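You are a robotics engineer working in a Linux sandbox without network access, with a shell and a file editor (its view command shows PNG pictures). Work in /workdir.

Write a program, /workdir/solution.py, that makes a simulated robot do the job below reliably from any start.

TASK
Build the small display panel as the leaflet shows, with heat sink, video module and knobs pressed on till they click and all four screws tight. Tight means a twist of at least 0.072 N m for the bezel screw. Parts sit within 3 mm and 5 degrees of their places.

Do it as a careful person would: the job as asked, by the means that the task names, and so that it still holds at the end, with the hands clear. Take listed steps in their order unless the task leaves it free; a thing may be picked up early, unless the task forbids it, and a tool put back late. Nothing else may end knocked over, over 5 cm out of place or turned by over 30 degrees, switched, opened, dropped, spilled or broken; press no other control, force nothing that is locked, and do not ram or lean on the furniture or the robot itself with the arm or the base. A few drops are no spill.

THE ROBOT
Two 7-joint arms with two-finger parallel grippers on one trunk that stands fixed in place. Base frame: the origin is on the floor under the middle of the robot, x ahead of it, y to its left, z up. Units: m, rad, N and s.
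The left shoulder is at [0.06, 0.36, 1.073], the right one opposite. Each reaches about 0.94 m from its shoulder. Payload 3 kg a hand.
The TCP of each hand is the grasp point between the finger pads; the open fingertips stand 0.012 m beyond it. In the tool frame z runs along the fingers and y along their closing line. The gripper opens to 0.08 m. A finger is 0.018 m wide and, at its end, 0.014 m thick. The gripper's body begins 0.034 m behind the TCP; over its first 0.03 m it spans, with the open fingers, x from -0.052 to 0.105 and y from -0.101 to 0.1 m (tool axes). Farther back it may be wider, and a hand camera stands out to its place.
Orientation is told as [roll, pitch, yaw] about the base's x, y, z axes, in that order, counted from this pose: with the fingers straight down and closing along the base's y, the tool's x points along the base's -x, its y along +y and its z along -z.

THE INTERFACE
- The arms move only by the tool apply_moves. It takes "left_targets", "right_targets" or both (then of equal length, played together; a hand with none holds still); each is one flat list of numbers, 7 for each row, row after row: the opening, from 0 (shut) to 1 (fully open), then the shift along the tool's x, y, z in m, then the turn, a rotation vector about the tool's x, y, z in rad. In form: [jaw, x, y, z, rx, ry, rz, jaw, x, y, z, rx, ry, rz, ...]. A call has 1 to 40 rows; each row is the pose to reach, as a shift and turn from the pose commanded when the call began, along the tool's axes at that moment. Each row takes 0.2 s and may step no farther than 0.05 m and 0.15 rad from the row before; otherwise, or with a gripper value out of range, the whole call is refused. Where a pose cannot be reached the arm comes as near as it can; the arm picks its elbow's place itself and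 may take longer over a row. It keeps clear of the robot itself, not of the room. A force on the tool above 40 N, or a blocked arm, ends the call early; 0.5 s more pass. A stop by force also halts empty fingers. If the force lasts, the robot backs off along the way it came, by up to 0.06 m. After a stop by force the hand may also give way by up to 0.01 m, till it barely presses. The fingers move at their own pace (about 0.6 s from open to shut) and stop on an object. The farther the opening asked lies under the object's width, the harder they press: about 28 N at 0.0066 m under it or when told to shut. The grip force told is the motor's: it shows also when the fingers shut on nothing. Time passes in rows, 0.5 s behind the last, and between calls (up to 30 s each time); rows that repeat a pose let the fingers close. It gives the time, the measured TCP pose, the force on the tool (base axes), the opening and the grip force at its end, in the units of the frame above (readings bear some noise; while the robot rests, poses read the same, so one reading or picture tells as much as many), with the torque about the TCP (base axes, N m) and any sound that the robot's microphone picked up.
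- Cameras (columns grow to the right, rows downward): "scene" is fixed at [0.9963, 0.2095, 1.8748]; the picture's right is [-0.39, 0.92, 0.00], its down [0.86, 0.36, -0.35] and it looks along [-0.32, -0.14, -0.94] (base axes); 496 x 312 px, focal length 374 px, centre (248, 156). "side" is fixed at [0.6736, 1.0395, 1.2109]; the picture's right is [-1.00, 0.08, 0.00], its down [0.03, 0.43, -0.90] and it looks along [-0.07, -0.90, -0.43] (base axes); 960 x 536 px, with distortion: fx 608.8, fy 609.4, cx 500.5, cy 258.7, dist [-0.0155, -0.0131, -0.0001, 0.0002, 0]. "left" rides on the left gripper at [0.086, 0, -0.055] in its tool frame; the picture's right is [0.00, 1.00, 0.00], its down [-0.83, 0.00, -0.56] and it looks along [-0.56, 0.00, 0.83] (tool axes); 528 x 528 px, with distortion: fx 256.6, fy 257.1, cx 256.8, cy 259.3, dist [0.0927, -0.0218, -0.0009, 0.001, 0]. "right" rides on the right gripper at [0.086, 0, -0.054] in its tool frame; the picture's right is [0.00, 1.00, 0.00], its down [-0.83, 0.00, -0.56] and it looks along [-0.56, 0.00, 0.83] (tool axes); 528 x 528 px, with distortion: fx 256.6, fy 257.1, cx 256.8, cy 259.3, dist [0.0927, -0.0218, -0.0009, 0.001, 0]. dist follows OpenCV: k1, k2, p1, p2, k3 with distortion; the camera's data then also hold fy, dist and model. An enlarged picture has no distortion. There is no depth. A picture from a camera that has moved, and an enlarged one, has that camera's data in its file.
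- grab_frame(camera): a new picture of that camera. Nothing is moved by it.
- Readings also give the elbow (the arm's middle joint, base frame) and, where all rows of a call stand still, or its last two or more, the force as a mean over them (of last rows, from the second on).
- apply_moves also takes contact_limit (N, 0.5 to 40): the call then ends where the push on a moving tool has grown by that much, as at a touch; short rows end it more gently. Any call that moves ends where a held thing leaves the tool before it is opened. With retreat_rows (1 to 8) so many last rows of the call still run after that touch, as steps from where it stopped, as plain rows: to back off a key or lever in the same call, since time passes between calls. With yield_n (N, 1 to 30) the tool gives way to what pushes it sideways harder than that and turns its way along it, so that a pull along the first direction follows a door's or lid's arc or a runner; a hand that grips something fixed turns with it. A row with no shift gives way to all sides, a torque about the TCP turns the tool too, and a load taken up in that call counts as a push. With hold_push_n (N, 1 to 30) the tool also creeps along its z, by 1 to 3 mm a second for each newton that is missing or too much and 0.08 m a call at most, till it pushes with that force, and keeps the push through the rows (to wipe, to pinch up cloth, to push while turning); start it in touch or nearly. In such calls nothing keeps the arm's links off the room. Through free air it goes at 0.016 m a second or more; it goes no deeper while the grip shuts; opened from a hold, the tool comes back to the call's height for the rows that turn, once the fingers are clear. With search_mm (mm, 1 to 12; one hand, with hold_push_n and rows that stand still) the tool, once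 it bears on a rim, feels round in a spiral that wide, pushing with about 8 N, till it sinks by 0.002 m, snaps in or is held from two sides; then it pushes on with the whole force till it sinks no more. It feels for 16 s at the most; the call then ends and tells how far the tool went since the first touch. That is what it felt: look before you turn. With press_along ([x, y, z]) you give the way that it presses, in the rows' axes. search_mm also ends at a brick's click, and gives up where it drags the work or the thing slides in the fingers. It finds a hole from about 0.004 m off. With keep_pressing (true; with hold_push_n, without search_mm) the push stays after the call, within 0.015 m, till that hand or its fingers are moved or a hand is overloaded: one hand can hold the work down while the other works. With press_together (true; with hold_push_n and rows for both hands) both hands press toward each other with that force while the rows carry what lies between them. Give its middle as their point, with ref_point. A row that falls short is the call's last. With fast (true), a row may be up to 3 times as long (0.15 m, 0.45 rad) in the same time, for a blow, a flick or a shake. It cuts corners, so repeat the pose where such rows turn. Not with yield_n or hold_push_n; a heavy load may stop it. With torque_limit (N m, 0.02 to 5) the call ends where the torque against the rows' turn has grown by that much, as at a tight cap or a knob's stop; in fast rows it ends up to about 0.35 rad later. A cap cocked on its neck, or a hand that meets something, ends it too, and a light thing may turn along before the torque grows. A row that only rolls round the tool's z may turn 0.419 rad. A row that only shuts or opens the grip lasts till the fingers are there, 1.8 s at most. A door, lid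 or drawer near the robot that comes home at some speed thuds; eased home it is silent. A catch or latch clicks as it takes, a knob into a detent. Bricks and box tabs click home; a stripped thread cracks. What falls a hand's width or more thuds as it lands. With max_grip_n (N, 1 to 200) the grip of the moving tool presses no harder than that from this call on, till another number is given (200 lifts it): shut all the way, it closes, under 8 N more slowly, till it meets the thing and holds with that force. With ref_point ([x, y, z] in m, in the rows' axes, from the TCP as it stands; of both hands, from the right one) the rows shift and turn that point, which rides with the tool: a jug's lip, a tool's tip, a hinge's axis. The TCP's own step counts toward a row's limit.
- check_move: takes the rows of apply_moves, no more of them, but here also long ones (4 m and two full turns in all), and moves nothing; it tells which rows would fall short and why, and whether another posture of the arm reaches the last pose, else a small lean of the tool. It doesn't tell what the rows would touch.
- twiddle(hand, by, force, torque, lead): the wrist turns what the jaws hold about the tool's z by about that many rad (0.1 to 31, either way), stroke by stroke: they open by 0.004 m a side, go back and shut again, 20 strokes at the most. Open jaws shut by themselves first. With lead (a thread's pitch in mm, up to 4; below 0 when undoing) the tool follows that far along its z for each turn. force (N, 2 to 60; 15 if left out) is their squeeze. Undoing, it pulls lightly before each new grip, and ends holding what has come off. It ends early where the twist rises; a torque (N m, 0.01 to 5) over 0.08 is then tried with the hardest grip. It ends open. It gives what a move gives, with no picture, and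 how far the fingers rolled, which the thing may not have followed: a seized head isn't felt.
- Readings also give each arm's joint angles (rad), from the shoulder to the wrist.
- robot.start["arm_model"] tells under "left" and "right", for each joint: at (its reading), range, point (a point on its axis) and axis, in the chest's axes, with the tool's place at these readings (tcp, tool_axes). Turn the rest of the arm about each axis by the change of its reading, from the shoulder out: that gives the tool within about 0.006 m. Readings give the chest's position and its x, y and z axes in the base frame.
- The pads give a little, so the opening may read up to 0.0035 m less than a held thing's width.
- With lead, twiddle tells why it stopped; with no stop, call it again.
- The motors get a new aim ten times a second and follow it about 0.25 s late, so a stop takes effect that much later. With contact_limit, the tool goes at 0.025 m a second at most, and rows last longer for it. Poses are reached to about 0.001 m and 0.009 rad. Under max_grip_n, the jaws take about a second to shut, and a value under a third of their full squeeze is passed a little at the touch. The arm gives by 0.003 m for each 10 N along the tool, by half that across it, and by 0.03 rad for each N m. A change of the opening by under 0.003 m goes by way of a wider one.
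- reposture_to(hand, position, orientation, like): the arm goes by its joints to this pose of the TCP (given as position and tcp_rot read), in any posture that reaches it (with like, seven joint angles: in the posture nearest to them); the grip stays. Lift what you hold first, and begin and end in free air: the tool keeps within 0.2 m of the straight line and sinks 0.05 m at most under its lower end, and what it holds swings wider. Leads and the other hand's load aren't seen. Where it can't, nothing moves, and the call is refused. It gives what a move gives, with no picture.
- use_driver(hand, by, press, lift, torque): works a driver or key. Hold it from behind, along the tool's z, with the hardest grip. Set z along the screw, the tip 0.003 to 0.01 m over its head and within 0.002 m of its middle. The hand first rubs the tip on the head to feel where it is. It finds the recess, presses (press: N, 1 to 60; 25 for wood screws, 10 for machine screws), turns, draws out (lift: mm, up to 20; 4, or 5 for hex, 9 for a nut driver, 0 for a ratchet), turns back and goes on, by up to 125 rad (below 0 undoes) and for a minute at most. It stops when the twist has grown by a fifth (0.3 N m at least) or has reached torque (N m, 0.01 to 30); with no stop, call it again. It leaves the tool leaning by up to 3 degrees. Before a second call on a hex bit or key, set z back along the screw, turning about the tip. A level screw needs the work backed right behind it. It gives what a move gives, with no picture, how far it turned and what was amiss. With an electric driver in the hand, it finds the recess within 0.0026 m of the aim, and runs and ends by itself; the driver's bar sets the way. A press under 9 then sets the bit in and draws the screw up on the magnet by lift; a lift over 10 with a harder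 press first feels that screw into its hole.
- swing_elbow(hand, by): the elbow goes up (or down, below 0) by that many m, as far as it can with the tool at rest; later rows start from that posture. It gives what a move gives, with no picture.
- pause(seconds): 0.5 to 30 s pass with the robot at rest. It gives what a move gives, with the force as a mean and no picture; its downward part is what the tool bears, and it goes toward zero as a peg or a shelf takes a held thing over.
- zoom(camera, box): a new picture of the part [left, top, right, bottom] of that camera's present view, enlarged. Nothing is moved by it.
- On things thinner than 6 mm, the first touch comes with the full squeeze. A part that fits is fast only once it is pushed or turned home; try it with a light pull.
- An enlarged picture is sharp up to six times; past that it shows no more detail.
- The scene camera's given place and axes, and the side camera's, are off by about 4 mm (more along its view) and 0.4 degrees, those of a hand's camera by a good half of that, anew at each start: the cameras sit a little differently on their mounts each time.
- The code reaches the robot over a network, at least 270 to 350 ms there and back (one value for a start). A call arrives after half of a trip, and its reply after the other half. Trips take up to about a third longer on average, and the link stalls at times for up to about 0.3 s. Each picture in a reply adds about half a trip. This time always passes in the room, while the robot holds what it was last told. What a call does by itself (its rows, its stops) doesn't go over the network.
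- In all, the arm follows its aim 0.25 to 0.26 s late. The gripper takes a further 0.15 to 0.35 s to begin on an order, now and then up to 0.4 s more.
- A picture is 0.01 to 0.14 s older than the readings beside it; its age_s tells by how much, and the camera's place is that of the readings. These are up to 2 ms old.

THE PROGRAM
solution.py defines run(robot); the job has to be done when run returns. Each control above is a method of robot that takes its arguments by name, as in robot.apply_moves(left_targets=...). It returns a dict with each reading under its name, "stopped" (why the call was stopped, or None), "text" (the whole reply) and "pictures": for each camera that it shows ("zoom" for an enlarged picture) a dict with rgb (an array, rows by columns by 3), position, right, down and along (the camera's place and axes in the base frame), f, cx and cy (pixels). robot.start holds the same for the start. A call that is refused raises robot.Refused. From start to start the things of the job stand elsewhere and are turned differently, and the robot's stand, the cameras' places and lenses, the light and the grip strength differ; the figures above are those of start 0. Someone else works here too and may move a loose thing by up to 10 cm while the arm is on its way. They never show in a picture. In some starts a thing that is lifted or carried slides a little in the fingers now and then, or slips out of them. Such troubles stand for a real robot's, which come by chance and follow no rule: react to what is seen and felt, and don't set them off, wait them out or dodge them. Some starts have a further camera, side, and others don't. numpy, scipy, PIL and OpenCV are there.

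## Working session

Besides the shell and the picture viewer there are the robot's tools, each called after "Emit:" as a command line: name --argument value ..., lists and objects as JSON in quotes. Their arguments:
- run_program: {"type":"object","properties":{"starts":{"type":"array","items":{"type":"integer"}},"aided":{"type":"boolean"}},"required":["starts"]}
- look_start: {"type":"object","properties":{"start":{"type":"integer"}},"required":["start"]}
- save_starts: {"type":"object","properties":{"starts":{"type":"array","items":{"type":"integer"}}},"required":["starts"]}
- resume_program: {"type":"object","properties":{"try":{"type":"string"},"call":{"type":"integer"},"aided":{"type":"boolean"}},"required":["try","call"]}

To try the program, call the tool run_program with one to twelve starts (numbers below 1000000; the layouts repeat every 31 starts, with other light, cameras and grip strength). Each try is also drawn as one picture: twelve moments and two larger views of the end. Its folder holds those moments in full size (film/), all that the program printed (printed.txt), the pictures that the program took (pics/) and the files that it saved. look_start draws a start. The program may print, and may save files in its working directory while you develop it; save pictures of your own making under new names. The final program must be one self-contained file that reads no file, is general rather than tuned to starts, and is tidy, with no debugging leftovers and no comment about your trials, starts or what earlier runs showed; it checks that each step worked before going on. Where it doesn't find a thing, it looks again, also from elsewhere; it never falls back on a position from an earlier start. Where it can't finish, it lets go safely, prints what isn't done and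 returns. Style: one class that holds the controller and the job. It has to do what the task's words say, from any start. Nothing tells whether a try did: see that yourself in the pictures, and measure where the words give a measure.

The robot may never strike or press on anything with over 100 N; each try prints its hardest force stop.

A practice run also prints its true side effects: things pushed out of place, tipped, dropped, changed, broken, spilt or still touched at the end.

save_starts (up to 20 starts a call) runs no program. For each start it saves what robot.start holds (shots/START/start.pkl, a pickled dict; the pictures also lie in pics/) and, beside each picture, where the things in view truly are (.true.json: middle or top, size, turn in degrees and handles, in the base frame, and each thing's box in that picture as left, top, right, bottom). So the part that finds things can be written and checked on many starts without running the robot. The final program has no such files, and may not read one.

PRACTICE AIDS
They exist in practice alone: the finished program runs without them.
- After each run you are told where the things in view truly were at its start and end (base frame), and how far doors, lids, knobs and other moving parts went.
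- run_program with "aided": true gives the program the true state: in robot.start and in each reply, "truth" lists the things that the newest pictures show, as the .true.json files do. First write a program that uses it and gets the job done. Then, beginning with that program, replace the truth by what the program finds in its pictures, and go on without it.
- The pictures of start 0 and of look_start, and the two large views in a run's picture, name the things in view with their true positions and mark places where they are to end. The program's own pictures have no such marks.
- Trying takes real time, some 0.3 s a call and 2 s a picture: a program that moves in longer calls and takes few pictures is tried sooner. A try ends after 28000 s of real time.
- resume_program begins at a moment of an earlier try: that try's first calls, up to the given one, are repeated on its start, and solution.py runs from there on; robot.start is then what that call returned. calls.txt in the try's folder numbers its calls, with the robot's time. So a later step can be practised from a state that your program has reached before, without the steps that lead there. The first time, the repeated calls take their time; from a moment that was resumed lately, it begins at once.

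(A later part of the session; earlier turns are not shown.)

```bash
cd /workdir; cat src/c_vision.py src/d_planning.py
```

```text
# ---------------------------------------------------------------- vision

CHANNELS = np.array([[1 / 3, 1 / 3, 1 / 3], [-0.7, 0, 0.7], [-0.5, 1, -0.5]], np.float32)
SIGHT_STEPS = np.array([1, 2, 3, 4.5, 6, 8, 10, 12.5, 15, 19, 25, 33, 45, 60, 80])
DIRECTIONS = 16
FAINT = 0.018


def make_view(picture, hand, mount):
    """An enlarged picture with its camera's pose; mount corrects the pose that came with it."""
    told = np.eye(4)
    axes = np.column_stack([picture["right"], picture["down"], picture["along"]])
    told[:3, :3], told[:3, 3] = Rotation.from_matrix(axes).as_matrix(), 1000 * np.array(picture["position"])
    return Record(image=picture["rgb"].astype(np.float32), hand=hand, told=told, pose=told @ mount,
                  focal=picture["f"], centre=np.array([picture["cx"], picture["cy"]]) - 0.5)


def project(view, points):
    local = (points - view.pose[:3, 3]) @ view.pose[:3, :3]
    return local[..., :2] / local[..., 2:].clip(1) * view.focal + view.centre


def in_picture(view, pixels):
    return ((pixels > 3) & (pixels < np.array(view.image.shape[1::-1]) - 4)).all(-1)


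def onto_level(view, points, level):
    """Where the lines of sight through the points cross a height."""
    eye = view.pose[:3, 3]
    return eye + (points - eye) * ((level - eye[2]) / (points - eye)[..., 2:])


def plan_view(view, centre, cells, grain):
    """The picture laid onto a level square about centre: colours, what is in view, and places."""
    offsets = np.arange(-cells, cells + 1) * grain
    places = centre + offsets[:, None, None] * X + offsets[None, :, None] * Y
    pixels = project(view, places).astype(np.float32)
    shrink = grain * view.focal / norm(centre - view.pose[:3, 3])
    smooth = cv2.GaussianBlur(view.image, (0, 0), max(0.3, 0.4 * shrink))
    colours = cv2.remap(smooth, pixels, None, cv2.INTER_LINEAR, borderMode=cv2.BORDER_REPLICATE)
    return colours, in_picture(view, pixels), places


def seen_edges(form, frame, view, screens=()):
    """The edge samples that neither the thing itself nor one of the screens hides."""
    edges = form.edges
    sight = unit(carry(inv(frame), view.pose[:3, 3]) - edges[:, :3])
    shows = (sight * edges[:, 9:12]).sum(1) * (sight * edges[:, 12:15]).sum(1) <= 0
    edges, sight = edges[shows], sight[shows]
    rays = edges[:, None, :3] + sight[:, None] * SIGHT_STEPS[:, None]
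    free = gap(rays, form.solids).min(1) > -0.45
    for screen in screens:
        free &= distance(screen, carry(frame, rays), 1).min(1) > -0.2
    return edges[free]


def across(mapping, edges):
    """Places and outward normals of edge samples under a mapping into a plane."""
    places = mapping(edges[:, :3])
    normals = unit(mapping(edges[:, :3] + 0.1 * edges[:, 3:6]) - places)[:, ::-1] * [1, -1]
    outward = mapping(edges[:, :3] + 0.1 * edges[:, 6:9]) - places
    return places, normals * np.where((normals * outward).sum(1) < 0, -1, 1)[:, None]


def edge_maps(view, centre, cells, grain):
    """For each colour and direction, how much each cell speaks for (+) or against (-) such an edge."""
    colours, valid, _ = plan_view(view, centre, cells, grain)
    channels = cv2.GaussianBlur(np.log(colours + 12) @ CHANNELS.T, (0, 0), 0.6)
    falls = -np.stack(np.gradient(channels, axis=(0, 1)), -1)
    sizes = norm(falls, axis=-1)
    ways = np.array([heading(a)[:2] for a in np.arange(DIRECTIONS) * 360 / DIRECTIONS], np.float32)
    votes = np.square(np.square((unit(falls) @ ways.T).clip(0))) * (sizes ** 2 / (sizes ** 2 + 0.03 ** 2))[..., None]
    either = votes.max(2, keepdims=True)
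    votes = np.concatenate([np.maximum(either, np.roll(either, DIRECTIONS // 2, -1)), votes], 2)
    votes = np.ascontiguousarray(votes.reshape(*valid.shape, -1), np.float32)
    votes = 0.75 * cv2.dilate(votes, np.ones((3, 3))) + 0.25 * votes
    return np.ascontiguousarray(((votes - 0.4) * valid[..., None]).transpose(2, 0, 1), np.float32)


def search(form, views, frames, reach, keep):
    """Tries each frame at every level shift up to reach, and returns the best few."""
    points = np.vstack([carry(frame, form.edges[:, :3]) for frame in frames])
    centre = points.mean(0)
    size = np.abs(points - centre).max(0)
    shifts, extent = int(reach / form.grain), int((size[:2].max() + 1.5 * size[2]) / form.grain) + 4
    scores = np.zeros((len(frames), 2 * shifts + 1, 2 * shifts + 1), np.float32)
    for view in views:
        maps = edge_maps(view, centre, shifts + extent, form.grain)
        windows = sliding_window_view(maps, scores.shape[1:], (1, 2))
        for score, frame in zip(scores, frames):
            edges = seen_edges(form, frame, view)
            places, normals = across(lambda p: onto_level(view, carry(frame, p), centre[2])[:, :2], edges)
            i, j = (np.rint((places - centre[:2]) / form.grain).astype(int).clip(-extent, extent) + extent).T
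            way = np.rint(bearing(normals.T) * DIRECTIONS / 360).astype(int) % DIRECTIONS
            score += windows[edges[:, 15].astype(int) * DIRECTIONS + way, i, j].sum(0)
    best = []
    for k in np.argsort(-scores.max((1, 2)))[:keep]:
        i, j = np.unravel_index(scores[k].argmax(), scores[k].shape)
        best.append(shifted(frames[k], form.grain * ((i - shifts) * X + (j - shifts) * Y)))
    return best


def match_edges(form, frame, view, reach, screens=()):
    """Looks across each edge sample, up to reach mm, for its edge in the picture."""
    edges = seen_edges(form, frame, view, screens)
    pixels, normals = across(lambda p: project(view, carry(frame, p)), edges)
    scale = view.focal / carry(inv(view.pose) @ frame, form.middle)[2]
    span = max(reach * scale, 2.5)
    offsets = np.arange(-span - 3, span + 3, 0.25)
    inside = in_picture(view, pixels)
    edges, pixels, normals = edges[inside], pixels[inside], normals[inside]
    if len(edges) < 6:
        return None
    lines = pixels[:, None] + normals[:, None] * offsets[:, None]
    beside = (normals[:, ::-1] * [1, -1])[:, None]
    profiles = np.mean([cv2.remap(view.image, (lines + k * beside).astype(np.float32), None, cv2.INTER_CUBIC,
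                                  borderMode=cv2.BORDER_REPLICATE) for k in (-1.5, 0, 1.5)], 0)
    falls = -4 * gaussian_filter1d(profiles, 3.5, axis=1, order=1) @ CHANNELS.T
    falls = np.concatenate([norm(falls, axis=2, keepdims=True), falls], 2)
    rows = np.arange(len(edges))
    strength = falls[rows, :, edges[:, 15].astype(int)] / (profiles.mean((1, 2)) + 12)[:, None]
    peak = (strength >= np.roll(strength, 1, 1)) & (strength > np.roll(strength, -1, 1)) & (np.abs(offsets) <= span)
    merit = np.sqrt(strength.clip(0)) * peak * (1 - 0.5 * (offsets / span) ** 2)
    best = merit.argmax(1)
    found = (strength * peak)[rows, best].clip(0)
    return Record(view=view, points=edges[:, :3], pixels=lines[rows, best], normals=normals, scale=scale,
                  span=span, miss=offsets[best], weight=found ** 4 / (found ** 4 + FAINT ** 4))


def misses(match, frame):
    return ((project(match.view, carry(frame, match.points)) - match.pixels) * match.normals).sum(1)


def fit(form, frame, views, slack, screens=(), reach=None):
    """Moves frame till the thing's edges lie on those in the pictures.

    slack tells how far it may be off: in level shift, in height (mm) and in tilt (degrees).
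    Returns the pose, the share of the edges that were found, and the weight of evidence.
    """
    start = frame = frame @ pose(*form.middle)
    back = pose(*-form.middle)
    stiffness = np.diag(1 / np.r_[slack[0], slack[0], slack[1], np.radians([slack[2], slack[2], 20])] ** 2)
    reach = reach or 2 * form.grain
    for share in (1, 0.7, 0.45, 0.3, 0.2):
        matches = [m for view in views if (m := match_edges(form, frame @ back, view, share * reach, screens))]
        for _ in range(3):
            normal, pull = stiffness.copy(), stiffness @ difference(frame, start)
            for m in matches:
                camera, places = m.view.pose, carry(frame @ back, m.points)
                local = carry(inv(camera), places)
                slope = np.c_[m.normals, -(m.normals * local[:, :2]).sum(1) / local[:, 2]]
                slope = slope * (m.view.focal / local[:, 2:]) @ camera[:3, :3].T
                slope = np.c_[slope, np.cross(places - frame[:3, 3], slope)]
                miss = misses(m, frame @ back)
                weighted = slope.T * (0.3 * m.weight / (1 + (3 * miss / m.span) ** 2))
                normal += weighted @ slope
                pull -= weighted @ miss
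            frame = nudged(frame, np.linalg.solve(normal, pull))
    frame = frame @ back
    hits = [m.weight / (1 + (misses(m, frame) / max(1.2, 0.3 * m.scale, 0.4 * form.grain * m.scale)) ** 4) for m in matches]
    hits = np.concatenate(hits + [np.zeros(1)])
    return Record(pose=frame, quality=hits.mean(), evidence=(hits - 0.4 - 0.08 * (tilt(frame) > 8)).sum() / len(hits) ** 0.5)


def calibrate(frame, matches):
    """Finds a thing's pose, and how each camera sits on its hand, from edges matched in many views."""
    spread = np.array([[20, 20, 0.1, 0.002, 0.002, 0.1]] + 2 * [[2, 2, 2, 0.001, 0.001, 0.001]])

    def unpack(values):
        step, *errors = values.reshape(3, 6) * spread
        return nudged(frame, step), {hand: nudged(pose(), error) for hand, error in zip(HANDS, errors)}

    def residuals(values):
        place, mounts = unpack(values)
        for m in matches:
            m.view.pose = m.view.told @ mounts[m.view.hand]
        return np.concatenate([0.5 * m.weight * np.arctan(misses(m, place)) for m in matches] + [values])

    return unpack(least_squares(residuals, np.zeros(18)).x)


def attitudes(form, centre, leans):
    """Poses of a thing with its middle at centre, for each of the leans and in all directions."""
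    step = min(15, np.degrees(2.6 * form.grain / form.radius))
    spins = np.arange(0, 360 / form.fold, step) if form.fold else [0]
    turns = []
    for lean in leans:
        if lean % 180 == 0:
            turns += [pose(yaw=spin, pitch=lean) for spin in spins]
        elif lean < 60:
            turns += [pose(yaw=way, pitch=lean) @ pose(yaw=spin - way)
                      for way in np.arange(0, 360, 30 if lean > 20 else 60) for spin in spins]
        else:
            sides = np.arange(0, 360 / form.fold, 90) if form.fold else [0]
            turns += [pose(yaw=way, pitch=lean) @ pose(yaw=side) for way in np.arange(0, 360, step) for side in sides]
    return [shifted(turn, centre - carry(turn, form.middle)) for turn in turns]


def best_fit(form, guesses, views, slack, screens=()):
    return max((fit(form, guess, views, slack, screens) for guess in guesses), key=lambda found: found.evidence)


def locate(form, views, frames, reach, slack, screens=()):
    """The best fit of a thing that lies like one of the frames, within reach of it and at any height."""
    if len(views) > 1:
        normal, pull = 1e-4 * np.eye(3), 1e-4 * carry(frames[0], form.middle)
        for view in views:
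            centre = carry(locate(form, [view], frames, reach, slack, screens).pose, form.middle)
            sight = unit(centre - view.pose[:3, 3])
            normal += np.eye(3) - np.outer(sight, sight)
            pull += centre - sight * (sight @ centre)
        frames = [shifted(frame, np.linalg.solve(normal, pull) - carry(frame, form.middle)) for frame in frames]
        reach = 4 * form.grain
    return best_fit(form, search(form, views, frames, reach, 4), views, slack, screens)


def sweep(form, views, frames, reach):
    """The best fit of a large thing at the height of the frames, anywhere within reach of them."""
    count = int(np.ceil(reach * np.ptp(carry(frames[0], form.edges[:, :3])[:, 2]) / (2400 * form.grain))) or 1
    offsets = (2 * np.arange(count) + 1 - count) * reach / count
    guesses = [guess for x, y in product(offsets, repeat=2)
               for guess in search(form, views, [shifted(frame, [x, y, 0]) for frame in frames], reach / count, 3)]
    return best_fit(form, guesses, views, (20, 0.1, 0.02))


def silhouette(view, points):
    mask = np.zeros(view.image.shape[:2], np.uint8)
    points = points[carry(inv(view.pose), points)[:, 2] > 10]
    if len(points):
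        cv2.fillConvexPoly(mask, cv2.convexHull(np.rint(project(view, points)).astype(np.int32)), 1)
    return mask


def covered(view, things):
    """The pixels that known things account for. The top of a plate stays open: parts may lie there."""
    mask, rim = np.zeros(view.image.shape[:2], np.uint8), np.ones((7, 7))
    for thing in things:
        parts = np.max([silhouette(view, carry(thing.pose, skin(solid))) for solid in thing.form.solids], 0)
        parts = cv2.dilate(parts, rim)
        if thing.kind in PLATES:
            top = thing.form.skin[thing.form.skin[:, 2] > thing.form.high[2] - 0.1]
            parts &= ~cv2.erode(silhouette(view, carry(thing.pose, top)), rim)
        mask |= parts
    return mask > 0


def specks(view, things):
    """Places on the bench that show detail which no known thing accounts for, each with a score."""
    free = ~covered(view, things)
    channels = cv2.GaussianBlur(np.log(view.image + 12) @ CHANNELS.T, (0, 0), 1)
    down, right = np.gradient(channels * [1, 2, 2], axis=(0, 1))
    slopes = ((right + 1j * down) ** 2).sum(2)
    detail = (np.sqrt(np.abs(slopes)) / 0.04 - 0.4).clip(0, 1)
    plain = free & (detail == 0)
    if not plain.any():
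        return []
    channels -= np.median(channels[plain & (channels[..., 0] >= np.median(channels[plain, 0]))], 0)
    detail *= cv2.dilate(channels[..., 0], np.ones((9, 9))) > -0.6
    bench = plain & (norm(channels / [0.6, 0.07, 0.07], axis=2) < 1)
    patches = cv2.findNonZero(cv2.erode(bench.astype(np.uint8), np.ones((7, 7))))
    weight = np.full(free.shape, 0.1)
    if patches is not None:
        cv2.fillConvexPoly(weight, cv2.convexHull(patches), 1)
    ways = np.angle(slopes)
    votes = np.dstack([np.ones_like(ways), np.cos(ways), np.sin(ways)]) * (detail * free * weight)[..., None]
    pooled = [cv2.GaussianBlur(votes, (0, 0), size, borderType=cv2.BORDER_CONSTANT) for size in (6, 16)]
    score = np.max([v[..., 0] - 1.2 * norm(v[..., 1:], axis=2) for v in pooled], 0)  # straight edges cancel
    rows, columns = np.nonzero((score == cv2.dilate(score, np.ones((21, 21)))) & (score > 0.06))
    rays = np.c_[(np.c_[columns, rows] - view.centre) / view.focal, np.ones(len(rows))]
    return list(zip(score[rows, columns], onto_level(view, carry(view.pose, rays), BENCH + 10)))


# ---------------------------------------------------------------- reach, room and grips

SHOULDERS = {"left": np.array([60, 360, 1073]), "right": np.array([60, -360, 1073])}
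MID_TWIST = {"left": -45, "right": 45}
DOWN = pose(pitch=180)
EYE = np.array([86, 0, -54.5])
FINGERTIP = 12.3
HIGH = BENCH + 305


def other_hand(hand):
    return HANDS[hand == HANDS[0]]


def stance(hand, tool):
    """A tool pose as place, lean and twist; the twist counts from the middle of the wrist's range."""
    lean = unit(np.cross(-Z, tool[:3, 2])) * angle(-Z, tool[:3, 2])
    closing = Rotation.from_rotvec(-lean, degrees=True).apply(tool[:3, 1])
    twist = bearing(closing) - 90 - bearing(tool[:3, 3] - SHOULDERS[hand]) - MID_TWIST[hand]
    return np.r_[tool[:3, 3], lean[:2], (twist + 180) % 360 - 180]


def tool_pose(hand, values):
    """The reverse of stance."""
    yaw = values[5] + MID_TWIST[hand] + bearing(values[:3] - SHOULDERS[hand])
    return nudged(pose(*values[:3], yaw) @ DOWN, np.r_[0, 0, 0, np.radians(values[3:5]), 0])


def glide(hand, stances, pace):
    """Tool poses through the stances, with a gentle start and end."""
    steps = np.abs(np.diff(stances, axis=0))
    turns = norm(steps[:, 3:5], axis=1) + steps[:, 5] + norm(steps[:, :2], axis=1) / 7
    rows = np.r_[0, np.cumsum(np.maximum(norm(steps[:, :3], axis=1) / 46, turns / 8.2))] / pace
    count = int(rows[-1] + 2.9) if rows[-1] > 0.02 else 0
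    speeds = np.minimum(np.arange(count), np.arange(count)[::-1]).clip(0, 2) + 1
    marks = np.cumsum(speeds) * rows[-1] / max(speeds.sum(), 1)
    return [tool_pose(hand, np.array([np.interp(mark, rows, column) for column in np.transpose(stances)]))
            for mark in marks]


def wrist(hand, tool):
    """From the shoulder to the wrist's middle, which lies behind the tool and beside its axis."""
    axis = tool[:3, 2]
    out = tool[:3, 3] - 207 * axis - SHOULDERS[hand]
    aside = unit(out - (out @ axis) * axis)
    return out - 88 * aside * (1 if aside @ (unit(out) + 0.5 * Z) > 0 else -1)


def strain(hand, tool):
    """How awkward a pose is for the arm; infinite where it is out of reach."""
    stretch, twist = norm(wrist(hand, tool)), abs(stance(hand, tool)[5])
    if not 270 < stretch < 717 or twist > 140:
        return np.inf
    return 5 / (719 - stretch) + (twist / 120) ** 2 + angle(tool[:3, 2], -Z) / 15


def arm_parts(hand, tool, jaw):
    out = wrist(hand, tool)
    forearm = pose(*SHOULDERS[hand] + out, bearing(-out), angle(-out, Z))
    fingers = [make_thing("finger", tool @ pose(y=side * jaw / 2, yaw=90 - side * 90)) for side in (1, -1)]
    return fingers + [make_thing("palm", tool), make_thing("forearm", forearm)]


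def clearance(movers, scene, limit):
    """The least distance of the movers from the bench and the scene, or limit where that is less."""
    for mover in movers:
        points, centre = carry(mover.pose, mover.form.skin), middle(mover)
        limit = min(limit, points[:, 2].min() - BENCH)
        for thing in scene:
            if limit > -3 and norm(middle(thing) - centre) < mover.form.radius + thing.form.radius + limit:
                limit = distance(thing, points, limit).min()
                limit = distance(mover, carry(thing.pose, thing.form.skin), limit).min()
    return limit


def in_sight(tool, place, radius, screens):
    """Whether a hand's camera has a free and near view of a level disc."""
    eye = carry(tool, EYE)
    x, y, z = carry(inv(tool), place) - EYE
    if not (-0.85 * z < x < 0.1 * z and abs(y) < 0.7 * z and norm([x, y, z]) < 420):
        return False
    ends = place + radius * np.array([X, Y, -X, -Y, 0 * Z])
    rays = np.linspace(ends, np.tile(eye, (len(ends), 1)), 80)[1:]
    return all(distance(screen, rays, 1).min() > 0 for screen in screens)


def viewpoints(place, span):
    """Tool poses that show the place from about span mm away, each with a cost."""
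    options = []
    for way, slant, lean, stretch in product(range(0, 360, 20), (8, 22, 36, 50, 64), (0, 20, 40), (1, 1.35, 1.8)):
        if 0 < slant - lean < 38:
            eye = place + stretch * span * carry(pose(yaw=way, pitch=-slant), Z)
            options.append((abs(slant - 28) / 30 + 2 * stretch, pose(*eye, way, -lean) @ DOWN @ pose(*-EYE)))
    return options


def recipe(grips, seats, base="housing", entry=6, push=0):
    """How a part is fitted.

    grips: width, place and turn of each way to hold it; seats: its places in the housing;
    base: the thing it rests on; entry: how far over its seat it first meets that; push: N to click it in.
    """
    return Record(grips=grips, seats=[pose(*seat) for seat in seats], base=base, entry=entry, push=push)


RECIPES = {  # in the leaflet's order
    "board": recipe([(54, (0, 0, 1), turn) for turn in (0, 180)], [(-22, 0, 8.8)], entry=27),
    "sink": recipe([(30, (0, 0, 10.5), 0)], [(-40, 0, 11.6)], "board", 4, 14),
    "video": recipe([(40, (0, 0, 9.5), 0), (26, (0, 0, 9.5), 90)], [(1, 0, 10.8)], "board", 5, 12),
    "speaker": recipe([(34, (0, 0, 11.5), 0)], [(51, 0, 4)]),
    "display": recipe([(56, (0, 0, 6), 0)], [(0, 0, 28.5)], entry=7),
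    "bezel": recipe([(33, (0, -41.7, 4.3), turn) for turn in (0, 180)], [(0, 0, 39.7)], entry=21),
    "screw": recipe([(9, (0, 0, 13.2), 0)], [(*at, 39) for at in HOLES], "bezel", 7),
    "knob": recipe([(30, (0, 0, 11), 0)], [(*at, 48) for at in SHAFTS], "bezel", 13, 18),
}


def part_grips(kind):
    """The tool's poses on a part. A pitched pad holds it near its lower corner."""
    grips = []
    for (width, place, turn), pitch in product(RECIPES[kind].grips, range(-50, 51, 10)):
        corner = np.clip(-pitch / 15, -1, 1)
        pads = [(0, corner, 4)] + [(2, -corner, 2.6)] * (kind == "screw")
        for cost, side, bite in pads:
            frame = pose(*place, turn, pitch) @ DOWN @ pose(side * (bite - 9), 0, bite - FINGERTIP)
            grips.append(Record(cost=cost + abs(pitch) / 15, width=width, frame=frame))
    return sorted(grips, key=lambda grip: grip.cost)


def like_turns(fold):
    return [pose(yaw=turn) for turn in np.arange(0, 360, 360 / (fold or 24))]


def best_turn(hand, frames, grip, jaw, scene, bound):
    """Of the frames of a thing, the one where the grip has most ease and room, with its cost."""
    best = None
    for cost, frame in sorted(((strain(hand, frame @ grip), frame) for frame in frames), key=lambda pair: pair[0]):
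        if cost >= bound - 0.2:
            break
        room = clearance(arm_parts(hand, frame @ grip, jaw), scene, 3)
        if room > 0.2 and cost + (3 - room) ** 2 / 2 < bound:
            bound, best = cost + (3 - room) ** 2 / 2, frame
    return (np.inf, None) if best is None else (bound, best)
```

```bash
cd /workdir; cat src/e_builder.py
```

```text
# ---------------------------------------------------------------- the controller and the job

SMALL = {"sink": 0.6, "video": 0.6, "speaker": 0.7, "knob": 0.65, "screw": 0.52}  # least quality of a fit
LARGE = {  # where each is looked for first, in the housing's frame, with the height of its middle
    "leaflet": (0, 300, 126), "holder": (300, 100, 21), "tray": (300, 0, -8.5), "screwdriver": (300, 0, -1),
    "rest": (-300, 0, -12), "board": (-300, 0, 4), "display": (-300, 0, 3.6), "bezel": (-300, 0, 8),
}
STATIONS = [(-330, -85), (-330, 60), (-50, 60), (-30, -85), (220, -85), (200, 60), (460, 60), (480, -85)]
TILE = [107, 5, 407, 305]


class PanelBuilder:
    """A step that goes wrong raises RuntimeError; it is then tried again from what the cameras show."""

    def __init__(self, robot):
        self.robot = robot
        self.reading = robot.start
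        self.aim = {hand: self.tool(hand) for hand in HANDS}
        self.jaw = {hand: 80.0 for hand in HANDS}
        self.lens = {hand: robot.start["pictures"][hand] for hand in HANDS}
        self.camera = {hand: inv(self.tool(hand)) @ make_view(self.lens[hand], hand, pose()).told for hand in HANDS}
        self.mount = {hand: pose() for hand in HANDS}
        self.things = []
        self.sounds = []
        self.panel = None

    # ------------------------------------------------------------ what is where

    def tool(self, hand):
        roll, pitch, yaw = np.degrees(self.reading[f"{hand}_tcp_rot"])
        return pose(*1000 * np.array(self.reading[f"{hand}_position"]), yaw, pitch, roll) @ DOWN

    def opening(self, hand):
        return 1000 * self.reading[f"{hand}_gripper_width"]

    def each(self, kind):
        return [thing for thing in self.things if thing.kind == kind]

    def load(self, hand):
        return next((thing for thing in self.things if thing.hand == hand), None)

    def forget(self, lost):
        self.things = [thing for thing in self.things if thing is not lost]

    def scene(self, hand, but=None):
        """All that a hand has to keep clear of."""
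        other = other_hand(hand)
        things = [thing for thing in self.things if thing is not but and thing.hand != hand]
        return things + arm_parts(other, self.tool(other), self.opening(other))

    # ------------------------------------------------------------ moving

    def rows(self, hand, poses):
        values, before = [], np.zeros(3)
        for frame in poses:
            shift, turn = np.split(difference(pose(), inv(self.aim[hand]) @ frame), 2)
            before = min(turn, turn - 2 * np.pi * unit(turn), key=lambda same: norm(same - before))
            values += [min(self.jaw[hand] / 80, 1), *shift / 1000, *before]
        return {f"{hand}_targets": [float(value) for value in values]}

    def send(self, hand, poses, **options):
        """Runs the poses as rows, keeps track of the commanded pose, and tells why they stopped."""
        for first in range(0, len(poses), 40):
            part, start = poses[first:first + 40], self.aim[hand]
            self.reading = self.robot.apply_moves(**self.rows(hand, part), **options)
            self.sounds.append(str(self.reading.get("heard")))
            stopped, tool = self.reading["stopped"], self.tool(hand)
            way, error = difference(start, part[-1]), difference(part[-1], tool)
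            if stopped or "hold_push_n" in options or norm(error[:3]) > 6:
                self.aim[hand] = tool
            elif norm(self.reading[f"{hand}_ft_force"]) > 5:
                self.aim[hand] = part[-1]
            else:
                self.aim[hand] = nudged(part[-1], error * min(0.8, 0.25 + norm(way[:3]) / 400))
            if load := self.load(hand):
                load.pose = tool @ load.held
                if "left the tool" in (stopped or "") or self.opening(hand) < 3:
                    load.hand = None
                    raise RuntimeError(f"the {load.kind} slipped out of the fingers")
            if stopped:
                return stopped
        return ""

    def move(self, hand, goal):
        if self.send(hand, between(self.aim[hand], goal, 15, 5) + [goal] * 2):
            raise RuntimeError(f"the {hand} hand was stopped")

    def feel(self, hand, goal, force, step=2.0):
        """Moves slowly towards goal, and tells whether the hand met something."""
        return bool(self.send(hand, between(self.aim[hand], goal, step, 3) + [goal], contact_limit=force))

    def set_jaw(self, hand, opening):
        self.jaw[hand] = opening
        self.send(hand, [self.aim[hand]])

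    def room(self, hand, tool, scene, limit):
        load = self.load(hand)
        movers = arm_parts(hand, tool, max(self.jaw[hand], self.opening(hand)))
        return clearance(movers + ([make_thing(load.kind, tool @ load.held)] if load else []), scene, limit)

    def route(self, hand, goal):
        """The lowest clear way to goal: up, across and down. None where there is none."""
        scene, load = self.scene(hand), self.load(hand)
        start, end = stance(hand, self.aim[hand]), stance(hand, goal)
        pace = 0.5 if load and load.form.radius > 100 else 1
        floor = max(start[2], end[2])
        for rise, pull in sorted(product((0, 30, 60, 100, 150, 210, 280), (0, 70, 160)), key=sum):
            first, last = (np.r_[values[:2], floor + rise, values[3:]] for values in (start, end))
            half = (first + last) / 2
            half[:2] += pull * unit(SHOULDERS[hand][:2] - half[:2])
            up, over, down = (glide(hand, leg, pace) for leg in ([start, first], [first, half, last], [last, end]))
            way = up + over + down + [goal]
            if (all(norm(wrist(hand, tool)) < 719 for tool in way)
                    and all(self.room(hand, tool, scene, 16) > 15 for tool in over)
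                    and all(self.room(hand, tool, scene, 1) > 0 for tool in up + down)
                    and self.reaches(hand, way)):
                return way
        return None

    def reaches(self, hand, way):
        sparse = way[::-(len(way) // 30 + 1)][::-1]
        return "fall short" not in self.robot.check_move(**self.rows(hand, sparse))["text"]

    def follow(self, hand, way):
        if way is None:
            raise RuntimeError(f"the {hand} hand has no clear way")
        stopped = any(self.send(hand, leg) for leg in np.array_split(way, len(way) // 20 + 1))
        if stopped or norm(difference(self.tool(hand), way[-1])[:3]) > 6:
            raise RuntimeError(f"the {hand} hand did not arrive")

    def travel(self, hand, goal):
        self.follow(hand, self.route(hand, goal))

    def park(self, hand):
        goal = pose(430, 1.35 * SHOULDERS[hand][1], HIGH) @ DOWN
        if norm(difference(self.aim[hand], goal)[:3]) > 20:
            self.travel(hand, goal)

    def take_hand(self, place):
        """The hand nearer to a place; the other makes way."""
        hand = min(HANDS, key=lambda name: norm(place - SHOULDERS[name]))
        self.park(other_hand(hand))
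        return hand

    # ------------------------------------------------------------ looking

    def picture(self, hand, box):
        reply = self.robot.zoom(camera=hand, box=[int(value) for value in box])
        return make_view(reply["pictures"]["zoom"], hand, self.mount[hand])

    def zoom(self, hand, points, margin):
        """An enlarged picture of the points and of margin mm around them."""
        lens = self.lens[hand]
        full = min(lens["rgb"].shape[:2])
        local = carry(inv(self.tool(hand) @ self.camera[hand] @ self.mount[hand]), np.atleast_2d(points))
        flat = np.vstack([(local[:, :2] + by) / local[:, 2:].clip(1) for by in (-margin, margin)]).clip(-1.1, 1.1)
        flat *= 1 + lens["dist"][0] * (flat ** 2).sum(1, keepdims=True)
        pixels = (flat * lens["f"] + [lens["cx"], lens["cy"]]).clip(0, full)
        size = int(max(np.ptp(pixels, axis=0).max(), full / 6))
        corner = np.rint((pixels.min(0) + pixels.max(0) - size) / 2).clip(0, full - size)
        return self.picture(hand, [*corner, *(corner + size)])

    def face(self, hand, place, radius, span, but=None, views=(), apart=28):
        """Brings a camera to where it sees the place, from another side than in the views."""
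        scene = self.scene(hand)
        screens = [thing for thing in scene if thing is not but]
        now = stance(hand, self.aim[hand])

        def suits(tool):
            sight = carry(tool, EYE) - place
            return (all(angle(sight, view.pose[:3, 3] - place) > apart for view in views)
                    and in_sight(tool, place, radius, screens))

        def effort(cost, tool):
            return cost + strain(hand, tool) + norm((stance(hand, tool) - now) / [300, 300, 300, 90, 90, 120])

        if suits(self.aim[hand]) and 0.6 < norm(carry(self.aim[hand], EYE) - place) / span < 1.7:
            return
        options = sorted(((effort(*option), option[1]) for option in viewpoints(place, span)), key=lambda pair: pair[0])
        for cost, tool in options:
            if cost < np.inf and suits(tool) and self.room(hand, tool, scene, 25) > 24:
                if way := self.route(hand, tool):
                    return self.follow(hand, way)
        raise RuntimeError(f"the {hand} camera finds no view")

    def views_of(self, hand, thing, count, margin):
        views, points = [], carry(thing.pose, thing.form.skin)
        top = np.r_[middle(thing)[:2], points[:, 2].max()]
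        for _ in range(count):
            self.face(hand, top, min(0.7 * thing.form.radius, 15), min(140 + thing.form.radius, 230), thing, views)
            views.append(self.zoom(hand, points, margin))
        return views

    def look(self, hand, part):
        """Measures a part's pose from two sides. A part that is not there is forgotten."""
        views = self.views_of(hand, part, 2, 16)
        leans = [0] if part.kind in LARGE else [0, 25, 80] if part.kind == "screw" else [0, 15, 30]
        frames = [part.pose] + attitudes(part.form, middle(part), leans)
        found = locate(part.form, views, frames, 14, (20, 20, 5), self.screens(hand, part))
        if found.quality < 0.5:
            self.forget(part)
            raise RuntimeError(f"the {part.kind} is not where it was")
        part.pose = found.pose

    def find_housing(self):
        """Finds the housing, and calibrates both cameras on it from above all that stands on the bench."""
        form = SHAPES["housing"]
        for place in ([720, 60, BENCH + 44], [720, -150, BENCH + 44], [720, 270, BENCH + 44]):
            hand = self.take_hand(place)
            self.travel(hand, pose(place[0] - 20, place[1], HIGH + 40) @ DOWN)
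            frames = [frame @ pose(yaw=180) for frame in attitudes(form, np.array(place), [0])]
            found = sweep(form, [self.picture(hand, [40, 0, 480, 440])], frames, 170)
            if found.quality > 0.6:
                break
        else:
            raise RuntimeError("the housing is not to be seen")
        housing, unknown, matches = make_thing("housing", found.pose), make_thing("unknown", found.pose), []
        self.things = [unknown]
        for hand, end in zip(HANDS, (-30, 30)):
            self.park(other_hand(hand))
            views = []
            for _ in range(4):
                self.face(hand, carry(housing.pose, [end, 0, 39]), 0, 330, unknown, views, 33)
                views.append(self.zoom(hand, carry(housing.pose, form.skin), 8))
                screens = self.screens(hand, unknown)
                found = locate(form, views[-1:], [housing.pose], 12, (20, 3, 0.5), screens)
                if found.quality > 0.6:
                    matches.append(match_edges(form, found.pose, views[-1], 0.8, screens))
        frame, self.mount = calibrate(housing.pose, matches)
        self.panel = housing.pose = pose(*frame[:3, 3], bearing(frame[:3, 0]))
        self.things = [housing, make_thing("nest", self.panel)]

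    def tile(self, place):
        """A picture of the bench from high over a place."""
        hand = self.take_hand(place)
        out = (place - SHOULDERS[hand])[:2]
        self.travel(hand, pose(*SHOULDERS[hand][:2] + unit(out) * min(norm(out), 765), HIGH) @ DOWN)
        return self.picture(hand, TILE)

    def missing(self, kinds):
        return [kind for kind in kinds if len(self.each(kind)) < (len(RECIPES[kind].seats) if kind in RECIPES else 1)]

    def find_large(self, kind, tiles, centre):
        form = SHAPES[kind]
        frames = attitudes(form, centre, [87 if kind == "screwdriver" else 0])
        if kind == "leaflet":
            frames = [frame for frame in frames if frame[:3, 1] @ self.panel[:3, 1] > 0.7]
        near = sorted(tiles, key=lambda tile: abs((tile.pose[:3, 3] - centre) @ self.panel[:3, 0]))[:4]
        found = sweep(form, near, frames, 200)
        if found.quality > (0.65 if kind in RECIPES else 0.5) and found.evidence > 1:
            self.things.append(make_thing(kind, found.pose))
            if kind == "holder":
                self.things.append(make_thing("driver", shifted(found.pose, 6 * Z)))

    def find_small(self, tiles):
        """Looks closely at each speck in the tiles, till no small part is missing."""
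        spots = [(score, place, tile) for tile in tiles for score, place in specks(tile, self.things)]
        spots = sorted(spots, key=lambda spot: (spot[0] < 0.22, spot[1][1] if spot[0] >= 0.22 else -spot[0]))
        empty = []
        for _, place, tile in spots:
            if not self.missing(SMALL) or len(empty) > 12:
                break
            known = [(onto_level(tile, middle(part), place[2]), part.form.radius + 3)
                     for part in self.things if part.kind in SMALL]
            if all(norm(place - centre) > radius for centre, radius in known + empty) and not self.identify(place):
                empty.append((place, 12))

    def identify(self, place):
        hand = self.take_hand(place)
        try:
            self.face(hand, place + 8 * Z, 6, 210)
        except RuntimeError:
            return False
        view = self.zoom(hand, place, 45)
        for kind, least in SMALL.items():
            form = SHAPES[kind]
            frames = attitudes(form, place, [0, 80] if kind == "screw" else [0, 15, 30])
            found = locate(form, [view], frames, form.radius + 2, (20, 4, 5), self.things)
            part = make_thing(kind, found.pose)
            if found.quality > least and found.evidence > 1:
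                if kind not in self.missing(SMALL) or any(norm(middle(part) - middle(twin)) < 9 for twin in self.each(kind)):
                    return False
                self.things.append(part)
                return True
        return False

    def survey(self, shift=0):
        """Looks over the whole bench for all that has not been found."""
        tiles = [self.tile(carry(self.panel, [x + shift, y + shift / 3, 0])) for x, y in STATIONS]
        for side in (1, 0, -1):
            for kind in self.missing(LARGE):
                self.find_large(kind, tiles, carry(self.panel, np.multiply(LARGE[kind], [side, 1, 1])))
        self.find_small(tiles)

    # ------------------------------------------------------------ fitting parts

    def screens(self, hand, but):
        return [thing for thing in self.things if thing is not but] + [
            part for name in HANDS for part in arm_parts(name, self.tool(name), self.opening(name))[:2 if name == hand else 4]]

    def gauge(self, hand, kind):
        """Measures how the panel has shifted in its nest, by the housing or by a part fitted to it."""
        base = self.each(kind)[0]
        seat = RECIPES[kind].seats[0] if kind in RECIPES else pose()
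        view = self.zoom(hand, carry(base.pose, base.form.skin), 5)
        found = fit(base.form, self.panel @ seat, [view], (1, 0.5, 0.05), self.screens(hand, base), 2)
        if found.quality < 0.6 or found.evidence < 2.5:
            return
        frame = found.pose @ inv(seat)
        panel = pose(*frame[:2, 3], self.panel[2, 3], bearing(frame[:3, 0]))
        for thing in self.things:
            if thing.fitted or thing.kind == "housing":
                thing.pose = panel @ inv(self.panel) @ thing.pose
        self.panel = panel

    def plan(self, part, targets):
        """The best hand and grip to carry a part to one of the targets (cost, pose), or None."""
        scene = [thing for thing in self.things if thing is not part]
        turns, best, bound = like_turns(part.form.fold), None, 30
        for grip, hand in product(part_grips(part.kind), HANDS):
            base = grip.cost + norm(middle(part) - SHOULDERS[hand]) / 200
            cost, start = best_turn(hand, [part.pose @ turn for turn in turns], grip.frame, grip.width + 7, scene,
                                    bound - base)
            for extra, target in targets if cost < np.inf else ():
                more, end = best_turn(hand, [target @ turn for turn in turns], grip.frame, grip.width + 3, scene,
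                                      bound - base - cost - extra)
                if more < np.inf:
                    bound = base + cost + extra + more
                    best = Record(hand=hand, grip=grip, start=start, end=inv(self.panel) @ end)
        return best

    def spare_places(self, part):
        """Free places on the bench, where a part can be set down upright for a new grip."""
        scene = [thing for thing in self.things if thing is not part]
        places = [self.panel @ pose(x, -135, BENCH - self.panel[2, 3]) for x in range(-100, 101, 40)]
        rooms = [min(distance(thing, carry(place, [5 * Z]), 60)[0] for thing in scene) for place in places]
        return [((60 - room) / 10, place) for room, place in zip(rooms, places) if room > part.form.radius + 8]

    def pick(self, part, plan):
        hand, grip, part.pose = plan.hand, plan.grip, plan.start
        closing = (part.pose @ grip.frame)[:3, 1]
        up = unit(Z - closing[2] * closing)
        self.jaw[hand] = grip.width + 7
        self.travel(hand, shifted(part.pose @ grip.frame, 45 * up))
        screens = self.screens(hand, part)
        view = self.zoom(hand, carry(part.pose, part.form.skin), 6)
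        found = fit(part.form, part.pose, [view], (2, 0.1, 0.3), screens)
        if found.quality < 0.4 and len(seen_edges(part.form, part.pose, view, screens)) > 40:
            raise RuntimeError(f"the {part.kind} has moved")
        part.pose = shifted(part.pose, (carry(found.pose, part.form.middle) - middle(part)) * [1, 1, 0])
        if self.feel(hand, part.pose @ grip.frame, 4, 4):
            raise RuntimeError(f"the fingers met something at the {part.kind}")
        self.close_on(part, hand, grip)
        self.move(hand, shifted(self.aim[hand], 25 * Z))

    def close_on(self, thing, hand, grip):
        self.set_jaw(hand, 0)
        if not -4.5 < self.opening(hand) - grip.width < 2.5:
            raise RuntimeError(f"the fingers missed the {thing.kind}")
        held = inv(grip.frame)  # the pads centre the thing and turn it flat against them
        thing.held = nudged(held, difference(held, inv(self.tool(hand)) @ thing.pose) * [1, 0, 1, 0, 1, 0])
        thing.hand = hand

    def check_hold(self, part):
        """Looks whether a part has slid in the fingers, and takes that into account."""
        hand, tool = part.hand, self.tool(part.hand)
        view = self.zoom(hand, carry(part.pose, part.form.skin), 8)
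        found = locate(part.form, [view], [part.pose], 8, (1, 1, 5), self.screens(hand, part))
        return found

    def press(self, hand, force, **options):
        along = [float(value) for value in -self.aim[hand][2, :3]]
        self.send(hand, [self.aim[hand]] * 8, hold_push_n=force, press_along=along, **options)

    def put(self, part, plan, entry=0, push=0, base=None):
        """Lowers the held part onto its place, feels for the way in where it sticks, and lets go."""
        hand, target = plan.hand, self.panel @ plan.end
        self.travel(hand, shifted(target @ inv(part.held), (entry + 14) * Z))
        self.check_hold(part)
        if base:
            self.gauge(hand, base)
        target = self.panel @ plan.end
        goal = target @ inv(part.held)
        self.move(hand, shifted(goal, (entry + 2) * Z))
        self.feel(hand, shifted(goal, -2 * Z), 3, 1.2)
        if push:
            self.press(hand, push)
        if part.pose[2, 3] - target[2, 3] > 2 and entry:
            self.press(hand, max(push, 8), search_mm=3)
        part.hand = None
        self.set_jaw(hand, plan.grip.width + 4)
        self.move(hand, shifted(self.aim[hand], 30 * Z))

    def install(self, kind, seat):
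        steps = RECIPES[kind]
        part = min((thing for thing in self.each(kind) if not thing.fitted),
                   key=lambda thing: norm(middle(thing) - carry(self.panel, seat[:3, 3])))
        self.look(self.take_hand(middle(part)), part)
        for _ in range(3):
            drops = (0, 2, 4) if kind == "screw" else (0,)
            direct = self.plan(part, [(2 * drop, shifted(self.panel @ seat, drop * Z)) for drop in drops])
            plan = direct or self.plan(part, self.spare_places(part))
            if not plan:
                raise RuntimeError(f"no hand can grip the {kind}")
            self.park(other_hand(plan.hand))
            self.pick(part, plan)
            self.put(part, plan, *((steps.entry, steps.push, steps.base) if direct else ()))
            self.look(plan.hand, part)
            if direct:
                part.fitted = True
                return

    def build(self):
        self.find_housing()
        self.survey()
        for kind, steps in RECIPES.items():
            for seat in steps.seats:
                self.install(kind, seat)


def run(robot):
    PanelBuilder(robot).build()
```

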